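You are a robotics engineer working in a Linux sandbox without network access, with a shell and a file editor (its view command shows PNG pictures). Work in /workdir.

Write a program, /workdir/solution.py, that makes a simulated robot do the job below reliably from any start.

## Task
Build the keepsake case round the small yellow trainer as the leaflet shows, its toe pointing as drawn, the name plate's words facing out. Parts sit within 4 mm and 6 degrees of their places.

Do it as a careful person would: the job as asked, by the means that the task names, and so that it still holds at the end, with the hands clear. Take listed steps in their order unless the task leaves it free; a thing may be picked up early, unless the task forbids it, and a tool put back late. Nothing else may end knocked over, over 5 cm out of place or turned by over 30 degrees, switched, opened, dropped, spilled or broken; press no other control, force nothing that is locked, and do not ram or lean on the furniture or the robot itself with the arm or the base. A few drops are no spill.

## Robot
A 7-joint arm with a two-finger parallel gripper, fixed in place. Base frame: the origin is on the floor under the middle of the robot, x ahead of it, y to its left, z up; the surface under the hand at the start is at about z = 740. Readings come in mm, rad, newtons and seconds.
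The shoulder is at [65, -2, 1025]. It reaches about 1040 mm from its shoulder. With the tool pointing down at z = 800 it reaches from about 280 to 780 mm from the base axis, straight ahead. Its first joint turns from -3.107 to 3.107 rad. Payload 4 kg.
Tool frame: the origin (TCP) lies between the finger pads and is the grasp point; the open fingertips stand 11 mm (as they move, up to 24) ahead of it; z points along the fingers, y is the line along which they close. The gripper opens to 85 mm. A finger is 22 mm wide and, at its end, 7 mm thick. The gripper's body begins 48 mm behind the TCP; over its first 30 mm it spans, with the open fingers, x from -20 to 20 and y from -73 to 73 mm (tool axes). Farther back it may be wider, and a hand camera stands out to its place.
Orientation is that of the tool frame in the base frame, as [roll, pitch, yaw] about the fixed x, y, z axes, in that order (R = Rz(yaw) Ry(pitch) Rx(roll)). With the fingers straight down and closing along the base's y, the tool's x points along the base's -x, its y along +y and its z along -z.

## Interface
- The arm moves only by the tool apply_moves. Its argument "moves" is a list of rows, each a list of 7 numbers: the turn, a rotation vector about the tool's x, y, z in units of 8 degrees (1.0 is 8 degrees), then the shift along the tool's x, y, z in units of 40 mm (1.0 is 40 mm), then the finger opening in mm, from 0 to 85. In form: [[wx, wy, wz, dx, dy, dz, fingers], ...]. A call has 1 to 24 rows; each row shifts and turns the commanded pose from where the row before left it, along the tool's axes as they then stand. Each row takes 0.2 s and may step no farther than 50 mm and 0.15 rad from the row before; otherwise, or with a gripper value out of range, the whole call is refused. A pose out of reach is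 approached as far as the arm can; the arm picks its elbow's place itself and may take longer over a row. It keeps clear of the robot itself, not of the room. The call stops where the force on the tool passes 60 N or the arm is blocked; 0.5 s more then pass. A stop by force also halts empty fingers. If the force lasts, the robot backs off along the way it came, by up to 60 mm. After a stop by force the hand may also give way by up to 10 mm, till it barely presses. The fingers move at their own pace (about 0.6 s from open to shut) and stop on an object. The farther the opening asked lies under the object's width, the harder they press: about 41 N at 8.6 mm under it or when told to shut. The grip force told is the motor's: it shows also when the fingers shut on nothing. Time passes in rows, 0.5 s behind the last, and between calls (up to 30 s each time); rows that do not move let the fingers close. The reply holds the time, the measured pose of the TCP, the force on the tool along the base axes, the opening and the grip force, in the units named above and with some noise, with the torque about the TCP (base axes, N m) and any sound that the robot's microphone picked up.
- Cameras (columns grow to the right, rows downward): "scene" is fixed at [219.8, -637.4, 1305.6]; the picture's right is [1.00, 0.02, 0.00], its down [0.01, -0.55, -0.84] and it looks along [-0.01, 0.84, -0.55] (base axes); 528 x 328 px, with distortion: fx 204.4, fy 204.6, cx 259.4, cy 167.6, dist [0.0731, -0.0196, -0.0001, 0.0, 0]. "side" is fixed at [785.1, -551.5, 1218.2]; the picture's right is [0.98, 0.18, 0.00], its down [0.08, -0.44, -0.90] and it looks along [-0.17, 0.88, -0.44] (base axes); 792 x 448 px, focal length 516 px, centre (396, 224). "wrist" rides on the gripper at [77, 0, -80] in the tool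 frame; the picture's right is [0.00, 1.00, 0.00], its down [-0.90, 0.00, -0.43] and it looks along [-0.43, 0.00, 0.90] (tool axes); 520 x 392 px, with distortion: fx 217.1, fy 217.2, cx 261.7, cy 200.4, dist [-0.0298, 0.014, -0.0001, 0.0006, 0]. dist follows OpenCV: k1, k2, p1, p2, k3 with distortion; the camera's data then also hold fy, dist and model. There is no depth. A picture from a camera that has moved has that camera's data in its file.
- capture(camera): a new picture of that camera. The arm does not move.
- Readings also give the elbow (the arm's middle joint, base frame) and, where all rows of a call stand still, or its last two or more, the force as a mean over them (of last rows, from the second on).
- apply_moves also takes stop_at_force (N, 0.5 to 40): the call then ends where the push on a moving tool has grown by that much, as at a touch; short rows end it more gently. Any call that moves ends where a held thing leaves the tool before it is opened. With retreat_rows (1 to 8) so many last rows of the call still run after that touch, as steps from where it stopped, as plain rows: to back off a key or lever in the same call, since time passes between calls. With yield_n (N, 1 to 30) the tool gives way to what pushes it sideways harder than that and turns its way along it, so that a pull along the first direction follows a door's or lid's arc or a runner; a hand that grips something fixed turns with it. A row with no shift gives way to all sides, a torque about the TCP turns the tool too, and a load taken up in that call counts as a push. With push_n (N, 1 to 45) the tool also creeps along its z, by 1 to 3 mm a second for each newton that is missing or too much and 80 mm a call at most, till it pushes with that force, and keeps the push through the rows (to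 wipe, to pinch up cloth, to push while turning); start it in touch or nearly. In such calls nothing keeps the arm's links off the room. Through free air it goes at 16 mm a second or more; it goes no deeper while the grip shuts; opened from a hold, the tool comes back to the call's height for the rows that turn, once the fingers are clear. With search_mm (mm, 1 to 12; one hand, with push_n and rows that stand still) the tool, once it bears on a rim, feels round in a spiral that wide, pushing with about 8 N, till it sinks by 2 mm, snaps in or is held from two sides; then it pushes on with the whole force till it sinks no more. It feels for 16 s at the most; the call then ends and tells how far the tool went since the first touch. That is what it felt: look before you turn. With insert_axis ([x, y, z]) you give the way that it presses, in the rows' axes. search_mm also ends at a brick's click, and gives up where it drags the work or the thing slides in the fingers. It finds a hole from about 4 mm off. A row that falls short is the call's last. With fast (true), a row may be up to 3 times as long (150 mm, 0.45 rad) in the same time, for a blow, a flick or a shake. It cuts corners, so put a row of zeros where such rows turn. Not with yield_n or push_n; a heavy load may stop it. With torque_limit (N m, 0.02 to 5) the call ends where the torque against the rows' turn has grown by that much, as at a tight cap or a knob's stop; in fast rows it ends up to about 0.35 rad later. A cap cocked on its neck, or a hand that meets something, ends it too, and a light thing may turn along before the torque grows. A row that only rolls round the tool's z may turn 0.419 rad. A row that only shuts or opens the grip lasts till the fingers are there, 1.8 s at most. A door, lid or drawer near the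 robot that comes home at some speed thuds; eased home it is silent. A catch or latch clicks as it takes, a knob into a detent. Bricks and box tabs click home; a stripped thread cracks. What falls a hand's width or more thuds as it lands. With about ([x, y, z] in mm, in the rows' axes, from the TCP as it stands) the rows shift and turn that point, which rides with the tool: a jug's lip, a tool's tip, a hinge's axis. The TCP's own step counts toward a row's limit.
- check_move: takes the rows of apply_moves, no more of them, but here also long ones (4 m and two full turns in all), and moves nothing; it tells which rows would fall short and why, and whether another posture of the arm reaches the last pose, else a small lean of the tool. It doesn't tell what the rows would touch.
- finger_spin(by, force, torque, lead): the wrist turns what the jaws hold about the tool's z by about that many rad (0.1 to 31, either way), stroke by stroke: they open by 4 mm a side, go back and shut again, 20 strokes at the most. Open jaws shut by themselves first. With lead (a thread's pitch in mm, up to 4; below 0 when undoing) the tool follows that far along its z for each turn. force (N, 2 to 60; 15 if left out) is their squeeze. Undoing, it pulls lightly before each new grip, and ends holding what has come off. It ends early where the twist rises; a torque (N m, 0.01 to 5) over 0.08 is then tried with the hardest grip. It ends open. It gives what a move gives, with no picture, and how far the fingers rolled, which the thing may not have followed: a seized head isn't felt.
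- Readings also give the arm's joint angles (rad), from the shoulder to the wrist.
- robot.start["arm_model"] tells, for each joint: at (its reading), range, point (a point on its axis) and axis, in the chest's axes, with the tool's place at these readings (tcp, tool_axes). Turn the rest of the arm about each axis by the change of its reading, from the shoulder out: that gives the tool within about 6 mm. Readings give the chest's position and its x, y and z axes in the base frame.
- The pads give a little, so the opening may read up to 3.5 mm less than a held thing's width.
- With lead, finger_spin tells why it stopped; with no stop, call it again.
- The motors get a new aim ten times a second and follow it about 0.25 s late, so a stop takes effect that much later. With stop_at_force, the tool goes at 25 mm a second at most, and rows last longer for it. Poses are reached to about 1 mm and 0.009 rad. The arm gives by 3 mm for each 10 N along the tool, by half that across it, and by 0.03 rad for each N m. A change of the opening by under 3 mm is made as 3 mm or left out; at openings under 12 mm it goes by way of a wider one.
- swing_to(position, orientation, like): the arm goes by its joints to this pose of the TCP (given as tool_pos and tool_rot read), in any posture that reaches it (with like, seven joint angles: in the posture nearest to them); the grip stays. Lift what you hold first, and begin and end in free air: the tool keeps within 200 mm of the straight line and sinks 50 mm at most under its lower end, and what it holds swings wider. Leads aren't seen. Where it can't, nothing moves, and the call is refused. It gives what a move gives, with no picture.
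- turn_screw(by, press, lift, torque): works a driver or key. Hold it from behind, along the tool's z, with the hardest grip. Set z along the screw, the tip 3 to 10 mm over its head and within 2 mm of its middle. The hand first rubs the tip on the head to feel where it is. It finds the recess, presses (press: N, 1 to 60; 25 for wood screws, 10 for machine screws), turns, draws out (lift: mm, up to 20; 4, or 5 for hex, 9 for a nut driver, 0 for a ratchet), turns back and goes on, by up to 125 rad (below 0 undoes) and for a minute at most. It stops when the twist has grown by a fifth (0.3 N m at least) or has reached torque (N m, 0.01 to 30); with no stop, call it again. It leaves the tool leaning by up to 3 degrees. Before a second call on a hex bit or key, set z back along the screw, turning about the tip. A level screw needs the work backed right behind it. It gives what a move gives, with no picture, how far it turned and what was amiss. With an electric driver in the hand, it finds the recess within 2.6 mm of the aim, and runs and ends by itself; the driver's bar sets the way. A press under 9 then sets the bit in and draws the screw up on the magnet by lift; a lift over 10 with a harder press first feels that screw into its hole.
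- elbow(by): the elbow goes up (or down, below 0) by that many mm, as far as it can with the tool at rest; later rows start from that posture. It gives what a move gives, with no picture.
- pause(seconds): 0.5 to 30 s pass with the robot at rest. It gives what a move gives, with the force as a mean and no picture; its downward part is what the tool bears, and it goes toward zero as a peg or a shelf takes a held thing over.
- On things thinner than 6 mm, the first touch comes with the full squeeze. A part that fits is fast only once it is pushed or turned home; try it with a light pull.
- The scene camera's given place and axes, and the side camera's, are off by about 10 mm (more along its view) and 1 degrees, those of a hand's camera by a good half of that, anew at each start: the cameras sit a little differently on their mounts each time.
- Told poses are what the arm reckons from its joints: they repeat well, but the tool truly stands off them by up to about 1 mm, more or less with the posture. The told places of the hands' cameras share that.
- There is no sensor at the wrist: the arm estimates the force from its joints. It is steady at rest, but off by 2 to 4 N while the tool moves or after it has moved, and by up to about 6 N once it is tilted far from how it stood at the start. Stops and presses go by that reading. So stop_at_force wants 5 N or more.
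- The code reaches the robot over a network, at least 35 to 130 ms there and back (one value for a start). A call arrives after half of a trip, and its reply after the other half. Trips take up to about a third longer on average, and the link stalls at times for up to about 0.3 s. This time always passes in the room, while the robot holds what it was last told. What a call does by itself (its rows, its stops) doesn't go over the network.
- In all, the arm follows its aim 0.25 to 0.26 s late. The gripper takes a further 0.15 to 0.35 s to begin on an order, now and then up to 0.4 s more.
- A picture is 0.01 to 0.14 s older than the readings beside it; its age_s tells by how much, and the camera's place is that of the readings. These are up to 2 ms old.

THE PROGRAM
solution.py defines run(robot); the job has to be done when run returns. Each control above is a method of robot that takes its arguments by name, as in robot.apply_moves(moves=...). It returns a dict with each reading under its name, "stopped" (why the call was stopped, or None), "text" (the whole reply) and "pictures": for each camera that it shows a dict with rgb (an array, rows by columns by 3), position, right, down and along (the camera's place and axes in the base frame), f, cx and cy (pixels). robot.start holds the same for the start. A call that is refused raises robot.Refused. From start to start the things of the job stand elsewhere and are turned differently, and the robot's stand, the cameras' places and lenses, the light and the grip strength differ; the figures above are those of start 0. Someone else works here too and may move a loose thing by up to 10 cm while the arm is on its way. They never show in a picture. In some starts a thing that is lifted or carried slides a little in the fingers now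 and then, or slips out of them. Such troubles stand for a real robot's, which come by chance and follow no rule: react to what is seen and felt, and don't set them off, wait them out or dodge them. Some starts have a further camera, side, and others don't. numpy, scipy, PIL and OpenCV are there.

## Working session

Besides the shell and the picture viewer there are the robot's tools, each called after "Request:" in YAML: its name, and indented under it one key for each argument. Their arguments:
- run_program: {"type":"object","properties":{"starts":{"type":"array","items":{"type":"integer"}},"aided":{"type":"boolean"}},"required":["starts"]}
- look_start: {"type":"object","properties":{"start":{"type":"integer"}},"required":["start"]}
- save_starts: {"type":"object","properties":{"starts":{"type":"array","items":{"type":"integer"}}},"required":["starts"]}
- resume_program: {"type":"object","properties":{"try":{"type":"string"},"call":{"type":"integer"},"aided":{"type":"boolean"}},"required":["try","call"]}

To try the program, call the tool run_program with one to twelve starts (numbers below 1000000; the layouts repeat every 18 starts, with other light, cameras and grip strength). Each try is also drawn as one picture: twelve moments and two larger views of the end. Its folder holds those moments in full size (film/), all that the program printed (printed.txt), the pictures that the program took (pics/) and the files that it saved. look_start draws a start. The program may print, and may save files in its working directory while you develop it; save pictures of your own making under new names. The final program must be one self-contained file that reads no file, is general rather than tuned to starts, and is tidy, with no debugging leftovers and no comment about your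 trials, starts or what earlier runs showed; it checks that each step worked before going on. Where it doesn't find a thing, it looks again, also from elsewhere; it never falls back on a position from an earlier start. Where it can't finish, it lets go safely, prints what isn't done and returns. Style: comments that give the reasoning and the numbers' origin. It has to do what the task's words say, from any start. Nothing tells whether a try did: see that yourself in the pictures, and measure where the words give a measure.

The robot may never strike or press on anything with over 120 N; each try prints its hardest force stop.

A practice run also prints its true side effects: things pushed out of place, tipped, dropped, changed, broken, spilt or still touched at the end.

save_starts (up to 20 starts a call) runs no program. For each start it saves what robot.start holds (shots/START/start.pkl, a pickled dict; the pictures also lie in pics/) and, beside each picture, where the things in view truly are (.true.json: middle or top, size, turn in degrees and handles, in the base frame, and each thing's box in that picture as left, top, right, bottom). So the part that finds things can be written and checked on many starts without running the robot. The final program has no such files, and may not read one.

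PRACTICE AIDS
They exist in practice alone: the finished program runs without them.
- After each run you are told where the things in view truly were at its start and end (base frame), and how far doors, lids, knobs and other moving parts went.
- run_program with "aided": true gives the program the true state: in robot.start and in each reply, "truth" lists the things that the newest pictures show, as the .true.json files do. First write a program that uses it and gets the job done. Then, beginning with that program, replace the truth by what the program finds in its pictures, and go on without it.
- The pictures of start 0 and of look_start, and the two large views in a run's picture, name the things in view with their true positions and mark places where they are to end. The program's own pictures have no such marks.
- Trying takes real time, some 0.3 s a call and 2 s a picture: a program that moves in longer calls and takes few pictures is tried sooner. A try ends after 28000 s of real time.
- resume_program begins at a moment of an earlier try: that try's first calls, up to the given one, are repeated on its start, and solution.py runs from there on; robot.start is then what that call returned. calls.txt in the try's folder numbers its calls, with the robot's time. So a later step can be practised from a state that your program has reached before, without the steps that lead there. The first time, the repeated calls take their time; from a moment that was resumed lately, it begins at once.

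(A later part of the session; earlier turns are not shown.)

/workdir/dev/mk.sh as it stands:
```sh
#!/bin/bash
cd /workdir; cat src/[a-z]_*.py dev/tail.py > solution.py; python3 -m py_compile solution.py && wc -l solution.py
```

```bash
cd /workdir && cat src/g_bench.py; cat dev/drop.py dev/exp_rec.py dev/tail.py
```

```text
# --------------------------------------------------------------------------- getting about

class Bench:
    """The arm among the things: what it sees of them, and the ways that keep clear of them."""

    TOP = Boxes.of((-1500, 1500, -1500, 1500, TABLE - 50, TABLE))

    def __init__(self, robot):
        self.robot, self.arm = robot, Arm(robot)
        self.mount = told_mount(robot.start['pictures']['wrist'], self.arm.pose)
        self.cast, self.shaken = None, False   # the light's colour; whether something has just fallen
        others, self.parts = kit()
        self.base, self.rack, self.board, self.leaflet = others
        self.things = others + self.parts

    @property
    def held(self):
        return next((part for part in self.parts if part.bearer is self.arm), None)

    def solids(self, but=(), opaque=False):
        """The boxes of all that is known and not in the hand."""
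        return sum((thing.shape.solids.at(thing.pose) for thing in self.things
                    if thing.local is not None and thing.bearer is not self.arm and thing not in but
                    and not (opaque and thing.shape.glass)), Boxes())

    def load(self):
        """The hand with what it holds, in the tool frame."""
        held = self.held
        return hand(self.arm.gap) + (held.shape.solids.at(held.local) if held else Boxes())

    @property
    def safe(self):
        """The height above which only the leaflet is in the way, wherever things are moved to."""
        # A part that is lost may be standing on its end.
        return 25 + max([TRAY + 118] + [TABLE + 225 if part.lost_at is not None else part.shape.solids.at(part.pose).heights[1]
                                        for part in self.parts if part.local is not None and part is not self.held])

    # ---- ways

    def column(self, pose, load, height):
        """Poses up from `pose` till `load` is above `height`; they bend where the reach ends."""
        poses, rise = [pose], height - load.at(pose).heights[0]
        count = max(0, int(np.ceil(rise / 25)))
        wrist = self.arm.wrist(pose)
        inward = np.r_[wrist[:2], 0] / np.hypot(*wrist[:2]) * (-3 if np.linalg.norm(wrist) > 500 else 3)
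        for _ in range(count):
            pose = shift(z=rise / count) @ pose
            while self.arm.spare_reach(pose) < min(8, self.arm.spare_reach(shift(*inward) @ pose)):
                pose = shift(*inward) @ pose
            poses.append(pose)
        return poses

    def swing_room(self, postures, load):
        """The least gap on a swing by the joints through these postures."""
        solids = self.solids() + self.TOP
        return min(load.at(self.arm.forward(joints)[0]).gap(solids)
                   for one, two in zip(postures, postures[1:])
                   for joints in np.linspace(one, two, 3 + int(np.abs(two - one).max() / 0.06)))

    def travel(self, goal):
        """Straight up, over everything and straight down to `goal`, feeling for a touch there."""
        load = self.load()
        self.checked(self.arm.line(*self.column(self.arm.aim, load, self.safe + 10)[1:]))
        down = self.column(goal, load, self.safe + 10)[::-1]
        ends = [self.arm.aim, down[0]]
        postures = [np.array(self.arm.reading['joint angles']), self.arm.posture(down[0])]
        # A swing bulges and sags; if the plain one comes near anything, go higher and further in.
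        routes = []
        for rise, inward in ((0, 0), (40, 40), (80, 100), (140, 180)):
            stops = [shift(*turn(z=self.arm.bearing(end[:3, 3]))[:2, 0] * -min(
                inward, np.linalg.norm(end[:2, 3]) - 400), rise) @ end for end in ends if rise]
            joints = [self.arm.posture(stop) for stop in stops] + postures[1:]
            routes.append((self.swing_room(postures[:1] + joints, load), stops + ends[1:], joints))
            if routes[-1][0] >= min([22] + [load.at(end).gap(self.solids()) - 4 for end in ends]):
                break
        room, stops, joints = max(routes, key=lambda route: route[0])
        if room < 4:
            raise Trouble('there is no clear way for the hand')
        for stop, posture in zip(stops, joints):
            self.checked(self.arm.swing(stop, posture))
        self.checked(self.arm.line(*down[1:], stop_at_force=10))

    def checked(self, stopped):
        """For a move through what should be free air."""
        held = self.held
        if held and ('left the tool' in (stopped or '') or not held.grip.holds(self.arm.gap)):
            note('slipped', held, six_of(held.pose), six_of(held.taken_from[0]))
            held.lost_at, self.shaken = held.pose[:3, 3], True
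            # A pane often drops back into its slot, where it shows best to a look at that very place.
            held.astray |= not held.shape.glass
            held.put(*held.taken_from)
            raise Trouble(f'the {held.name} slipped out of the fingers')
        if stopped:
            raise Trouble(f'the arm was stopped on its way ({stopped})')

    # ---- pictures

    def shoot(self):
        """A picture at rest, as it may be 0.14 s older than the arm's reading."""
        self.arm.rest_a_moment()
        return View(self.robot.capture(camera='wrist')['pictures']['wrist'], self.arm.pose, self.arm.gap)

    def past_the_load(self, view):
        held = self.held
        return view.behind(held.shape.solids.at(held.pose)) if held and not held.shape.glass else view

    def gaze(self):
        """The camera's best line of sight past the fingers and what they hold, in the tool frame."""
        # The fingers fill the picture's lower part; the rest is centred 10 degrees off the tool's z.
        lines = np.array([turn(y=out)[:3, 2] for out in (-10, -3, 4, 10)])
        held, eye = self.held, self.mount[:3, 3]
        if held is None:
            return lines[0]
        return lines[held.shape.solids.at(held.local).hide(eye, eye + 300 * lines, slack=-8).argmin()]

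    def viewpoint(self, point, headings, lean=0.0, higher=0.0):
        """The pose over everything, nearest to those asked for, from which a point is seen; if any."""
        load, solids, options, gaze = self.load(), self.solids(), [], self.gaze()
        for heading, aside, out, more in itertools.product(
                headings, (0, -25, 25, -50, 50), (0, 15, 30, 45, 60), (0, 40, 80)):
            pose = pointing_down(heading + aside, lean - out)
            sight = pose[:3, :3] @ gaze
            pose[:3, 3] = point - pose[:3, :3] @ self.mount[:3, 3]
            back = (self.safe + 10 + higher + more - load.at(pose).heights[0]) / -sight[2]
            pose[:3, 3] -= back * sight
            roll = abs(self.arm.roll(pose))
            if self.arm.spare_reach(pose) > 10 and roll < 140 and 0 < back < 700:
                options.append((abs(aside) / 25 + out / 15 + more / 40 + roll / 200, pose))
        options.sort(key=lambda option: option[0])
        return next((pose for _, pose in options if load.at(pose).gap(solids) > 25), None)

    def look_from(self, pose):
        if pose is None:
            raise Trouble('there is no place to look from')
        self.travel(pose)
        return self.past_the_load(self.shoot())

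    def look_at(self, point, headings, lean=0.0, higher=0.0):
        return self.look_from(self.viewpoint(point, headings, lean, higher))

    def look_round(self, point, higher=0.0):
        """Two views of a point, from sides at right angles."""
        return [self.look_at(point, [self.arm.bearing(point) + side], higher=higher) for side in (-45, 45)]

    def look_about(self, point, higher=0.0):
        """Up to four views of a point, each slanting by some 30 degrees from another side."""
        poses = [self.viewpoint(point, [self.arm.bearing(point) + side], lean, higher)
                 for side, lean in ((-45, 20), (-45, -40), (45, -40), (45, 20))]
        return [self.look_from(pose) for pose in poses if pose is not None]

    # ---- finding things

    def fit(self, thing, views, pose=None, hunt=3.0, **options):
        pose, shape = thing.pose if pose is None else pose, thing.shape
        options.setdefault('spread', shape.spread)
        fit = Fit(shape.edges, shape.solids, pose, self.solids([thing], opaque=True), views, self.mount,
                  pose @ shape.foot, hunt=hunt, **options)
        fit.good = fit.support >= shape.enough and fit.weakest >= 0.6 * shape.enough
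        return fit

    def spot(self, thing, views, middle, radius, marks=()):
        """A loose thing's rough pose by its colours, and how well they agree."""
        marks, middle = thing.shape.marks + list(marks), np.r_[middle[:2], thing.level]
        pose, _ = search(marks, views, self.mount, self.cast, middle, radius, range(0, 360, 5), 5)
        return search(marks, views, self.mount, self.cast, pose[:3, 3], 16, yaw_of(pose) + np.arange(-6, 7), 2)

    def settle(self, thing, views, pose, hunt=5.0):
        """The best fit near a rough pose, or near one of its twins if that is clearly better."""
        # Any one way of closing in may be caught by a wrong edge; bold outlines allow a second one.
        ways = [dict(hunt=hunt)] + [dict(hunt=0, reaches=(12, 8, 5, 3))] * (thing.bearer is None)
        fits = [max((self.fit(thing, views, self.fit(thing, views, pose @ turn(z=angle), **way).pose, hunt - 3)
                     for way in ways), key=lambda fit: fit.support) for angle in (0, *thing.shape.twins)]
        note('twins', thing.name, [round(float(fit.support), 2) for fit in fits])
        return max(fits, key=lambda fit: fit.support + 0.1 * (fit is fits[0]))

    def confirm(self, thing, views):
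        """Whether the base or a tray is about where it was; if so, it is measured afresh."""
        if thing is self.base and self.parts[-1].bearer is thing:
            return True   # the lid hides it
        fit = self.fit(thing, views)
        note('confirm', thing, fit)
        if fit.good:
            thing.put(shift(*fit.pose[:2, 3], thing.level) @ turn(z=yaw_of(fit.pose)))
        return fit.good

    def survey(self):
        """Find everything: first from high up, then, with the camera's mount known, exactly."""
        loose = [thing for thing in self.things if thing.level]
        views = []
        # A view takes in some 100 degrees; the later rounds look further out and from elsewhere.
        for bearings, radius in (((70, 45, 20, -5), 400), ((95, -30, -55), 400), ((-15, 10, 35, 60), 500)):
            for bearing in bearings:
                self.travel(turn(z=bearing) @ shift(radius, 0, 1130) @ pointing_down(0, -35))
                views.append(self.shoot())
            self.cast = table_chroma(views)
            middle = np.mean([view.tool[:2, 3] for view in views], axis=0) * 1.6
            found = {thing: self.spot(thing, views, middle, 560, thing.marks) for thing in loose}
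            missing = [thing.name for thing in loose if found[thing][1] < 0.6]
            note('survey', {t.name: (six_of(p)[[0, 1, 5]].round(), round(float(s), 2)) for t, (p, s) in found.items()})
            if not missing:
                break
        else:
            raise Trouble(f'not found: {", ".join(missing)}')
        for thing in loose:
            thing.put(found[thing][0])
        for part in self.parts:
            if part.holder:
                part.put(part.holder.pose @ part.home, part.holder)
        views += self.calibrate(views)
        for thing in loose[1:]:
            fit = self.settle(thing, views, self.spot(thing, views, thing.pose[:3, 3], 40, thing.marks)[0])
            note('settled', thing, fit)
            thing.put(fit.pose)
        for tray in (self.rack, self.board):
            self.turn_right_way(tray, views)

    def turn_right_way(self, tray, views):
        """A tray's outline fits both ways round; the right one is that in which its parts show."""
        poses, shown = [tray.pose, tray.pose @ turn(z=180)], []
        for pose in poses:
            tray.put(pose)
            shown.append(sum(self.fit(part, views).support for part in self.parts if part.bearer is tray))
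        note('right way', tray.name, np.array(shown))
        tray.put(poses[np.argmax(shown)])

    def calibrate(self, far_views):
        """Measure the base and the camera's mount together, from four sides; returns those views.

        Turned about the base, an error of the mount moves round with the hand, and so shows.
        """
        point = self.base.pose[:3, 3]
        views = [self.look_at(point, [self.arm.bearing(point) + side]) for side in (-130, -45, 45, 130)]
        free = dict(spread=(10, 10, 0, 0, 0, 3), mount_spread=(6, 6, 6, 0.7, 0.7, 0.7))
        others = self.solids([self.base], opaque=True)
        # The felt comes first, as its bold outline can be caught from far off.
        felt = Fit(BASE.edges[:4], BASE.solids, self.base.pose, others, views + far_views, self.mount,
                   self.base.pose, reaches=(24, 16, 10, 6, 3), **free)
        fit = max((Fit(BASE.edges, BASE.solids, pose, others, views + far_views, felt.mount, pose, **free)
                   for pose in (felt.pose, felt.pose @ turn(z=180))), key=lambda fit: fit.support)
        note('calibrated', self.base, fit, six_of(inv(self.mount) @ fit.mount))
        if fit.support < 0.8:
            raise Trouble('the views of the base do not agree')
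        self.mount = fit.mount
        self.base.put(fit.pose)
        return views

    def find_again(self, thing):
        """Whether a loose thing that isn't where it was can be found; it may have been moved by 100 mm."""
        point = thing.pose[:3, 3]
        views = []
        for higher, radius in ((80, 140), (180, 300)):
            views += self.look_round(point, higher)
            pose, _ = self.spot(thing, views, point, radius)
            if thing.shape in (RACK, BOARD) and abs(wrap(yaw_of(pose) - yaw_of(thing.pose))) > 90:
                pose = pose @ turn(z=180)
            fit = self.settle(thing, views, pose)
            note('found again', thing, fit)
            if fit.good:
                thing.put(fit.pose)
                return True
        return False

    def clues(self, part, views):
        """What the views show of a part's colours, beyond all else that is known."""
        known = [(self.TOP, 'table'), (Boxes.of((*FELT, 0, 1.3)).at(self.base.pose), 'felt')] + [
            (thing.shape.solids.at(thing.pose), 'mixed' if thing.shape in (TRAINER, LEAFLET) else thing.shape.colours)
            for thing in self.things if thing is not part]
        return [Clues(view, self.mount, self.cast, known, part.shape.colours.split()) for view in views]

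    def seek(self, part):
        """Find a part that has fallen, however it lies: by its colours from afar, then from close by."""
        shape, views = part.shape, []
        point = np.r_[(part.pose[:3, 3] if part.lost_at is None else part.lost_at)[:2], FLOOR]
        guesses = [part.pose] + [self.base.pose @ place for place in part.places]
        part.astray = True
        for radius, higher in ((280, 0), (450, 100)):
            part.lost_at = point
            views += self.look_about(point, higher)
            # What it fell on may have been pushed a little.
            for thing in self.things:
                if thing.level and thing is not part and thing is not self.leaflet:
                    fit = self.fit(thing, views)
                    note('review', thing, fit)
                    if fit.good and len(fit.hits) > 80:
                        thing.put(fit.pose, thing.bearer)
            ground, others = Ground(self.solids([part]), point), self.solids([part], opaque=True)
            clues = self.clues(part, views)
            poses, _ = likely_poses(shape, clues, ground, point, radius, guesses)
            part.put(poses[0])
            part.lost_at, middle = None, (part.pose @ shape.middle)[:3, 3]
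            near = self.look_about(middle)
            views += near
            poses, cover = likely_poses(shape, clues + self.clues(part, near), ground, middle, 60, [*poses[:3], *guesses])
            fit = best_fit(shape, poses, cover, views, self.mount, others)
            note('sought', part, fit, '%.2f' % fit.colours, fit.pose[2, :3])
            if fit.colours > 0.05 and fit.support >= shape.enough:
                break
        else:
            part.lost_at = point
            raise Stuck(f'the {part.name} is not to be found')
        pose = ground.snapped(shape, fit.pose)
        if shape is POST:
            pose = by_its_grooves(pose, views, self.mount, others)
        if shape.glass and tilt_of(pose) > 90:
            pose = shape.turned(pose, turn(x=180))
        part.put(pose, self.base if shape is LID and self.covers_case(pose) else None)
        return views

    def covers_case(self, pose):
        return pose[2, 3] > FLOOR + 100 and np.linalg.norm(pose[:2, 3] - self.base.pose[:2, 3]) < 130

# ---- practice only: emulate a slip by opening the fingers on the way
_rng=None; _armed={}
_swing=Arm.swing
def _swing2(self,pose,joints,halvings=3):
    job=_D['job']; held=job.held
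    if held is None or not _armed.get(held.name): return _swing(self,pose,joints,halvings)
    f=_armed[held.name].pop(0); f=f*f*(3-2*f); q0=np.array(self.reading['joint angles'])
    n=int(np.linalg.norm((pose-self.aim)[:3,3])/25)+int(np.abs(joints-q0).max()/.14)+2
    c0=self.aim[:3,3]-self.forward(q0)[0][:3,3]; c1=pose[:3,3]-self.forward(joints)[0][:3,3]
    P=[shift(*(c0*(1-t)+c1*t))@self.forward(q0+(joints-q0)*t)[0] for t in np.linspace(0,1,n+1)[1:]]
    k=max(0,min(int(f*n)-2,n-2))
    if k: self.line(*P[:k],speed=200)
    self.opening=held.grip.width+14; self.line(*P[k:k+4],speed=150)
    print('DROP',held.name,round(f,2)); self.reading=dict(self.reading,stopped='the held thing left the tool')
    self.aim=self.pose
    return self.reading['stopped']
Arm.swing=_swing2
_travel=Bench.travel
def _travel2(self,goal):
    held=self.held
    if held and _armed.get(held.name) and _armed[held.name][0]<0:
        f=-_armed[held.name].pop(0); arm=self.arm; P=self.column(arm.aim,self.load(),self.safe+10); k=max(1,int(f*(len(P)-1)))
        arm.line(*P[1:k+1]); arm.opening=held.grip.width+14; arm.line(shift(z=20)@arm.aim); arm.rest_a_moment()
        print('DROP',held.name,-round(f,2)); self.checked('the held thing left the tool')
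    return _travel(self,goal)
Bench.travel=_travel2

def _run(robot):
    job=Job(robot); job.survey()
    rng=np.random.default_rng(int(abs(robot.start['tool_pos'][0]*1000)))
    names=KINDS[rng.integers(len(KINDS))]
    for name in names: _armed[name]=[min(1,rng.uniform(.1,1.2)) if rng.random()>UP else -rng.uniform(.2,1)]
    last=max(k for k,p in enumerate(job.parts) if p.name in names)
    to_do=list(job.parts[:last+1])
    while to_do:
        part=to_do[0]
        try:
            job.build_in(part)
            if part.name in names: print('IN',part.name)
            to_do[:1]=job.disturbed()
        except Stuck as t:
            print('STUCK',part.name,t); job.stand_clear(); to_do.pop(0); part.lost_at=None
            if job.held or part.shape is WALL: return
    job.stand_clear()

# ---- development tail (never in the final program)
import pickle as _pk, time as _time
np.set_printoptions(precision=2, suppress=True, linewidth=220)
_D = dict(job=None, views=[], truth={}, seen={})
_NAMES = {'base':'oak case base','rack':'pane rack','board':'case lid board','leaflet':'leaflet','back wall':'case back wall','left post':'grooved post','right post':'grooved post','trainer':'small yellow trainer','left pane':'short pane','right pane':'short pane','long pane':'long pane','name plate':'name plate','lid':'oak case lid'}
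_CENTRE = {'base':(0,-10.6,-9.5),'rack':(0,0,4.5),'board':(0,0,3.5),'leaflet':(0,96,132),'back wall':(0,0,-57.5),'left post':(0,0,-57.5),'right post':(0,0,-57.5),'trainer':(-.75,-.85,36.5),'left pane':(0,0,-50),'right pane':(0,0,-50),'long pane':(0,0,-50),'name plate':(0,0,-15),'lid':(0,0,-18)}
_LOG=open('log.txt','w')
def _log(*a): print(*a,file=_LOG,flush=True)
def _err(thing, pose):
    L=[t for t in _D.get('last_truth') or [] if t['name']==_NAMES[thing.name]]
    if not L: return ''
    c=carry(pose,_CENTRE[thing.name]); t=min(L,key=lambda t:np.linalg.norm(c-t['centre']))
    e=(t['centre']-c)@pose[:3,:3]; per=90 if 'post' in thing.name or thing.name in('rack','board') else 180
    return ' TRUE-EST[%.1f %.1f %.1f yaw %.1f tilt %s]'%(*e,(t['yaw']-yaw_of(pose)+per/2)%per-per/2,t['tilt'])
def note(tag,*a):
    job=_D['job']; out=[]; thing=None
    for x in a:
        if isinstance(x,Thing): thing=x; out.append(x.name)
        elif isinstance(x,Fit): out.append('{sup %.2f/%.2f n%d d %s ±%s%s}'%(x.support,x.weakest,len(x.hits),np.round(x.change[:6],1),np.round(x.doubt[:6],1),_err(thing,x.pose) if thing and tag!='gripped' or thing and x is a[-1] else ''))
        elif isinstance(x,float): out.append('%.1f'%x)
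        else: out.append(str(x))
    if thing is not None and tag in('in hand','gripped','hover'): out.append('believed'+_err(thing,thing.pose))
    if tag in('SLID','slipped'): _print(tag,out[0])
    _log('%6.1f v%d %s:'%(job.arm.reading.get('clock',0),len(_D['views'])-1,tag),*out)
class _Spy:
    def __init__(s,r): s._r=r; s.start=r.start; s.Refused=r.Refused
    def __getattr__(s,n):
        f=getattr(s._r,n)
        def call(**k):
            r=f(**k)
            if r.get('stopped') or r.get('sound'): _log('   [%s] %.1f stopped=%s sound=%s F=%s gap=%s'%(n,r.get('clock',0),r.get('stopped'),r.get('sound'),r.get('wrist_force'),r.get('finger_gap')))
            if n=='capture':
                _D['last_truth']=r.get('truth'); _D['pic']=r['pictures']
                job=_D['job']; held=job.held
                _D['views'].append(dict(pic=r['pictures'],tool=job.arm.pose,gap=job.arm.gap,truth=r.get('truth'),mount=job.mount,held=held and (held.name,held.local),things={t.name:t.pose for t in job.things if t.local is not None},clock=job.arm.reading.get('clock')))
                for t in r.get('truth') or []:
                    L=_D['seen'].setdefault(t['name'],[])
                    if not any(np.linalg.norm(np.subtract(t['centre'],u['centre']))<3 for u in L):
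                        if len(L)>=(2 if t['name'] in('grooved post','short pane') else 1) and not(held and _NAMES[held.name]==t['name']): _log('   TRUTH NEW',t['name'],t['centre'],t['yaw'],t['tilt'],'was',L[-1]['centre'],L[-1]['yaw'])
                        L.append(t)
            return r
        return call
import builtins; _print=builtins.print
def print(*a,file=None,**k):
    _print(*a,file=_LOG,flush=True)
    if file is None: _print(*a)
_init=Bench.__init__
def _init2(self,robot): _D['job']=self; _init(self,robot)
Bench.__init__=_init2
_run=run
def run(robot):
    t=_time.process_time()
    try: _run(_Spy(robot))
    finally:
        print('cpu %.0f'%(_time.process_time()-t)); _pk.dump(_D['views'],open('views.pkl','wb'))
```

```bash
cd /workdir && bash dev/mk.sh; cat src/f_zlost.py
```

```text
1947 solution.py


# --------------------------------------------------------------------------- finding what has fallen

def tinted(colour, panes):
    """A colour as it shows through a number of panes, each of which pulls it towards blue-green."""
    return (-0.14, 0.06) + 0.68 ** panes * (np.array(colour) - (-0.14, 0.06))


class Clues:
    """Where a view shows colours that the known things don't account for.

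    `known` are (boxes, their materials). For each material that is `wanted`, `odds` tells pixel by
    pixel how much better it fits there than what is known, as a logarithm.
    """

    def __init__(self, view, mount, cast, known, wanted):
        self.view, self.mount, self.eye = view, mount, view.eye(mount)
        rays, size = view.rays(mount)[::2, ::2], view.rgb.shape[1::-1]
        depths = {}
        for boxes, names in known + [(view.in_front, 'mixed')]:
            depth = boxes.depth(self.eye, rays.reshape(-1, 3), slack=-7 * (names == 'mixed'))
            depth = cv2.resize(depth.reshape(rays.shape[:2]), size, interpolation=cv2.INTER_NEAREST)
            depths[names] = np.minimum(depths.get(names, np.inf), depth)
        glass = depths.pop('glass', np.inf)
        self.depth = np.min(list(depths.values()), axis=0)
        seen = np.minimum(cv2.GaussianBlur(chroma(view), (0, 0), 0.8) - cast, (1.0, 0.75))

        def around(mask):
            return cv2.dilate(mask.astype(np.uint8), np.ones((5, 5))) > 0

        def like(one, two):
            """From 0 to 1, for a range of colours. Strong ones vary more, the second ratio twice as much."""
            spread = (0.012 + 0.06 * np.linalg.norm(two)) * np.array([1, 2])
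            off, way = (seen - one) / spread, (two - one) / spread + 1e-6
            return np.exp(-0.5 * ((off - np.clip(off @ way / (way @ way), 0, 1)[..., None] * way) ** 2).sum(2))

        glazed, bare = around(glass < self.depth), around(glass >= self.depth)

        def shows(name, panes=0):
            """Whether a material shows, through the known panes and `panes` more."""
            colour = np.array(MATERIALS[name])
            plain = like(tinted(colour, 0.6), tinted(colour, 1.6)) if panes else like(0.75 * colour, 1.2 * colour)
            return np.maximum(bare * plain, glazed * like(tinted(colour, 1.5 * panes), tinted(colour, 1.4 + 1.5 * panes)))

        zones = {name: np.any([around(depth == self.depth) for names, depth in depths.items() if name in names], axis=0)
                 for name in MATERIALS if any(name in names for names in depths)}
        usual = np.max([zone * shows(name) for name, zone in zones.items()], axis=0).clip(0.15)
        odds = [np.max([zone * shows(name, 1) for name, zone in zones.items()], axis=0) if sought == 'glass'
                else shows(sought) for sought in wanted]
        self.odds = np.log((0.05 + np.array(odds, np.float32)) / (0.05 + usual)).astype(np.float32)
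        # Nothing is gained on things of many colours. Glass isn't told from the blend along a rim.
        mixed = around(depths['mixed'] == self.depth)
        self.odds[:, mixed] = self.odds[:, mixed].clip(max=0)
        if wanted == ['glass']:
            self.odds[:, mixed | (sum(around(depth == self.depth) for depth in depths.values()) > 1)] = 0
        self.odds[:, view.image.mean(2) < 14] = 0

    def softened(self, width, strict):
        """A copy in which the odds are a mean over `width` mm at the table, those below 0 scaled by `strict`."""
        clues = copy.copy(self)
        pixels = 0.4 * width * self.view.focal[0] / (self.eye[2] - TABLE)
        clues.odds = np.array([cv2.GaussianBlur(np.maximum(odds, strict * odds), (0, 0), pixels) for odds in self.odds])
        return clues

    def score(self, points, normals, kinds):
        """The odds summed over the pixels that a skin covers; a normal is as long as its patch is large."""
        sight = self.eye - points
        distance = np.linalg.norm(sight, axis=-1)
        area = np.maximum((normals * sight).sum(-1), 0) / distance ** 3
        pixels = np.round(self.view.pixels(points, self.mount)).astype(int)
        column, row = np.moveaxis(np.clip(pixels, 0, np.array(self.depth.shape[::-1]) - 1), -1, 0)
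        shown = (pixels[..., 0] == column) & (pixels[..., 1] == row) & (distance < self.depth[row, column] + 2)
        return (area * shown * self.odds[kinds, row, column]).sum(-1) * self.view.focal.prod()


def skin(solids, pitch):
    """Points on the faces of boxes, about `pitch` apart, and normals as long as their share of the area."""
    points, normals = [], []
    for middle, axes, half in zip(solids.middle, solids.axes, solids.half):
        counts = np.ceil(2 * half / pitch).astype(int)
        for way, side in itertools.product(range(3), (-1, 1)):
            ticks = [[side] if k == way else (2 * np.arange(n) + 1) / n - 1 for k, n in enumerate(counts)]
            face = np.stack(np.meshgrid(*ticks), -1).reshape(-1, 3) * half @ axes.T + middle
            points.append(face)
            normals.append(np.tile(side * axes[:, way] * 4 * half.prod() / half[way] / len(face), (len(face), 1)))
    points, normals = np.concatenate(points), np.concatenate(normals)
    return points, normals


class Cover:
    """Rates poses of a shape by how well it covers the clues, and by whether it could lie so.

    The shape is taken as points, `fine` of them along its diagonal. While a pose is still far off,
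    what speaks against it counts only by the share `strict`.
    """

    def __init__(self, shape, clues, ground, fine, strict=1.0):
        self.size = np.linalg.norm(np.ptp(shape.edges.reshape(-1, 3), axis=0))
        points, normals = skin(shape.solids, self.size / fine)
        outer = ~shape.solids.contain(points + 0.5 * normals / np.linalg.norm(normals, axis=1)[:, None])
        self.points, self.normals = points[outer], normals[outer]
        self.kinds = shape.paint(self.points, self.normals) if shape.paint else 0
        self.clues, self.ground = [clue.softened(self.size / fine, strict) for clue in clues], ground
        # What a perfect match would score, were the odds 1.
        self.worth = np.linalg.norm(self.normals, axis=1).sum() / 4 * sum(
            (clue.view.focal[0] / (clue.eye[2] - TABLE)) ** 2 for clue in clues)

    def spots(self, poses):
        return spread_over(poses, self.points)

    def __call__(self, poses):
        spots, normals = self.spots(poses), self.normals @ poses[:, :3, :3].transpose(0, 2, 1)
        score = sum(clue.score(spots, normals, self.kinds) for clue in self.clues) / self.worth
        room = self.ground.room(spots)
        # It neither floats nor sinks in, and it rather lies low.
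        return (score - 0.004 * np.maximum(room.min(1) - 2, 0) - 0.1 * np.clip(-room - 1, 0, 10).mean(1)
                - 0.001 * (spots[..., 2].mean(1) - TABLE))


class Ground:
    """The height of what is known, in cells of 2 mm round a point."""

    def __init__(self, solids, middle, radius=500):
        self.corner, self.heights = middle[:2] - radius, np.full((radius, radius), TABLE, np.float32)
        points = skin(solids, 1.5)[0]
        np.maximum.at(self.heights, self.cells(points), points[:, 2])

    def cells(self, points):
        cells = np.clip((points[..., :2] - self.corner) / 2, 0, len(self.heights) - 1).astype(int)
        return cells[..., 0], cells[..., 1]

    def room(self, points):
        return points[..., 2] - self.heights[self.cells(points)]

    def snapped(self, shape, pose):
        """What lies within 3 mm of flat on level ground lies exactly so; the pictures tell that less well."""
        up = pose[2, :3]
        square = pose[:3, np.abs(up).argmax()] * np.sign(up[np.abs(up).argmax()])
        middle = shift(*(pose @ shape.middle)[:3, 3])
        flat = middle @ turn(*np.degrees(np.cross(square, (0, 0, 1)))) @ inv(middle) @ pose
        points = skin(shape.solids, 8)[0]
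        spots = carry(flat, points)
        room = self.room(spots[spots[:, 2] < spots[:, 2].min() + 0.3])
        flat = shift(z=-room.min()) @ flat
        return flat if np.ptp(room) < 0.5 and np.abs(carry(flat, points) - carry(pose, points)).max() < 3 else pose

    def level_spots(self, shape, way, frames):
        """Poses, turned by `way` and any yaw, in which a shape rests on level ground with room round it."""
        # The table's edges aren't known, but between the things that stand on it there is table.
        firm = cv2.fillConvexPoly(np.zeros(self.heights.shape, np.uint8), cv2.convexHull(
            np.argwhere(self.heights.T > TABLE).astype(np.int32)), 1) > 0
        firm = minimum_filter(firm, 9) & (maximum_filter(self.heights, 9) == minimum_filter(self.heights, 9))
        start = way @ inv(shape.middle)
        start = shift(z=-shape.solids.at(start).heights[0]) @ start
        points = carry(start, skin(shape.solids, 12)[0])
        grid = [shift(x, y) for x in range(-180, 181, 36) for y in range(-180, 181, 18)]
        poses = (np.array(frames)[:, None, None] @ np.array(grid)[:, None]
                 @ [turn(z=yaw) for yaw in range(0, 360, 20)]).reshape(-1, 4, 4)
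        feet = self.cells(spread_over(poses, points[points[:, 2] < 0.3]))
        poses[:, 2, 3] = self.heights[feet].min(1)
        poses = poses[firm[feet].all(1) & (np.ptp(self.heights[feet], axis=1) < 0.5) & (poses[:, 2, 3] < FLOOR + 2)]
        spots = spread_over(poses, points)
        beside = maximum_filter(self.heights, 21)[self.cells(spots)].max(1)
        return poses[(self.room(spots).min(1) > -0.5) & (beside < poses[:, 2, 3] + 25)] @ start


def likely_poses(shape, clues, ground, middle, radius, guesses=()):
    """The poses, lying any way, in which a shape best covers the clues; the best comes first.

    Thousands of random poses climb uphill in ever smaller steps, and the worse ones drop out.
    """
    random = np.random.default_rng(0)
    cover = Cover(shape, clues, ground, 7, 0.3)
    places = np.r_[middle[:2], TABLE] + random.uniform((-radius, -radius, 0), (radius, radius, 150), (200000, 3))
    promise = sum(np.max([clue.score(places[:, None], (clue.eye - places)[:, None], kind)
                          for kind in range(len(clue.odds))], axis=0) for clue in cover.clues)
    poses = np.tile(np.eye(4), (4000, 1, 1))
    poses[:, :3, 3] = places[np.argsort(-promise)[:8000:2]]
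    poses[:, :3, :3] = Rotation.random(len(poses), random).as_matrix()
    # Half of them start square to the table, as things mostly lie.
    poses[::2, :3, :3] = (Rotation.from_euler('z', random.uniform(0, 7, (2000, 1))).as_matrix()
                          @ SQUARE_TURNS[random.integers(24, size=2000), :3, :3])
    poses = poses @ inv(shape.middle)
    poses[:, 2, 3] -= ground.room(cover.spots(poses)).min(1).clip(0)
    for keep, rounds, fine, strict in ((800, 20, 7, 0.2), (200, 50, 10, 0.5), (40, 150, 20, 1.0)):
        cover = Cover(shape, clues, ground, fine, strict)
        scores = cover(poses)
        poses = np.array([*poses[np.argsort(-scores)[:keep]], *guesses])
        scores, count = cover(poses), len(poses)
        for _ in range(rounds):
            # A step moves some of the freedoms, by little or much; now and then it turns the shape over.
            steps = random.normal(size=(count, 6)) * (random.random((count, 6)) < 0.5) * random.lognormal(size=(count, 1))
            moves = np.tile(np.eye(4), (count, 1, 1))
            moves[:, :3, 3] = steps[:, :3] * cover.size / fine / 5
            moves[:, :3, :3] = Rotation.from_rotvec(steps[:, 3:] / fine).as_matrix()
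            over = random.random(count) < 0.15
            moves[over] = SQUARE_TURNS[random.integers(24, size=over.sum())]
            moved = shape.turned(poses, moves)
            tried = cover(moved)
            poses[tried > scores], scores = moved[tried > scores], np.maximum(tried, scores)
    return poses[np.argsort(-scores)], cover


SQUARE_TURNS = np.array([turn(*vector) for vector in Rotation.create_group('O').as_rotvec(degrees=True)])


def best_fit(shape, poses, cover, views, mount, others):
    """Refine the best few of `poses` by their edges, each also in the ways round that look alike."""
    starts = []
    corners = shape.solids.half[0] * list(itertools.product((-1, 1), repeat=3))
    for pose in poses:
        spots = carry(pose @ shape.middle, corners)
        if len(starts) < 4 and all(np.linalg.norm(spots[:, None] - other, axis=2).min(1).max() > 5 for _, other in starts):
            starts.append((pose, spots))
    if shape.glass:
        views = [view.keen() for view in views]

    def refined(pose, reaches):
        fit = Fit(shape.edges, shape.solids, pose, others, views, mount, pose @ shape.middle,
                  (4, 4, 4, 6, 6, 6), reaches=reaches)
        fit.colours = cover(fit.pose[None])[0]
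        fit.merit = fit.support + 0.5 * fit.colours / max(cover(poses[:1])[0], 0.1)
        return fit

    fit = max((refined(pose, reaches) for pose, _ in starts for reaches in ((9, 6, 4, 3, 2, 1.5), (3, 3, 2, 1.5))),
              key=lambda fit: fit.merit)
    alike = [way for way in SQUARE_TURNS if np.abs(np.abs(way[:3, :3]) @ corners[-1] - corners[-1]).max() < 6]
    fits = [refined(shape.turned(fit.pose, way), (3, 2, 1.5)) for way in alike]
    note('ways', np.sort([fit.merit for fit in fits])[::-1])
    return max(fits, key=lambda fit: fit.merit)


def by_its_grooves(pose, views, mount, others):
    """A post's pose, turned so that the two faces with dark middle stripes are its +x and +y."""
    ways, stripes = [pose @ turn(z=90 * k) for k in range(4)], []
    for way in ways:
        face, seen = carry(way, [[(9, y, z) for y in np.arange(-6.5, 7)] for z in range(-90, -14, 5)]), []
        for view in views:
            eye = carry(inv(way), view.eye(mount))
            shown = view.shows(face[:, 7], mount) & ~others.hide(view.eye(mount), face[:, 7])
            if eye[0] - 9 > max(0.6 * abs(eye[1]), 0.2 * abs(eye[2] + 50)) and shown.sum() > 4:
                light = np.log(np.median(sample(view.image, view.pixels(face[shown], mount)).sum(2), axis=0) + 20)
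                seen.append(min(light[:4].max(), light[-4:].max()) - light[4:-4].min())
        stripes.append(max(seen, default=0.5))   # a groove makes about 1, a plain face 0
    note('grooves', np.array(stripes))
    return ways[np.argmax(stripes + np.roll(stripes, -1))]
```

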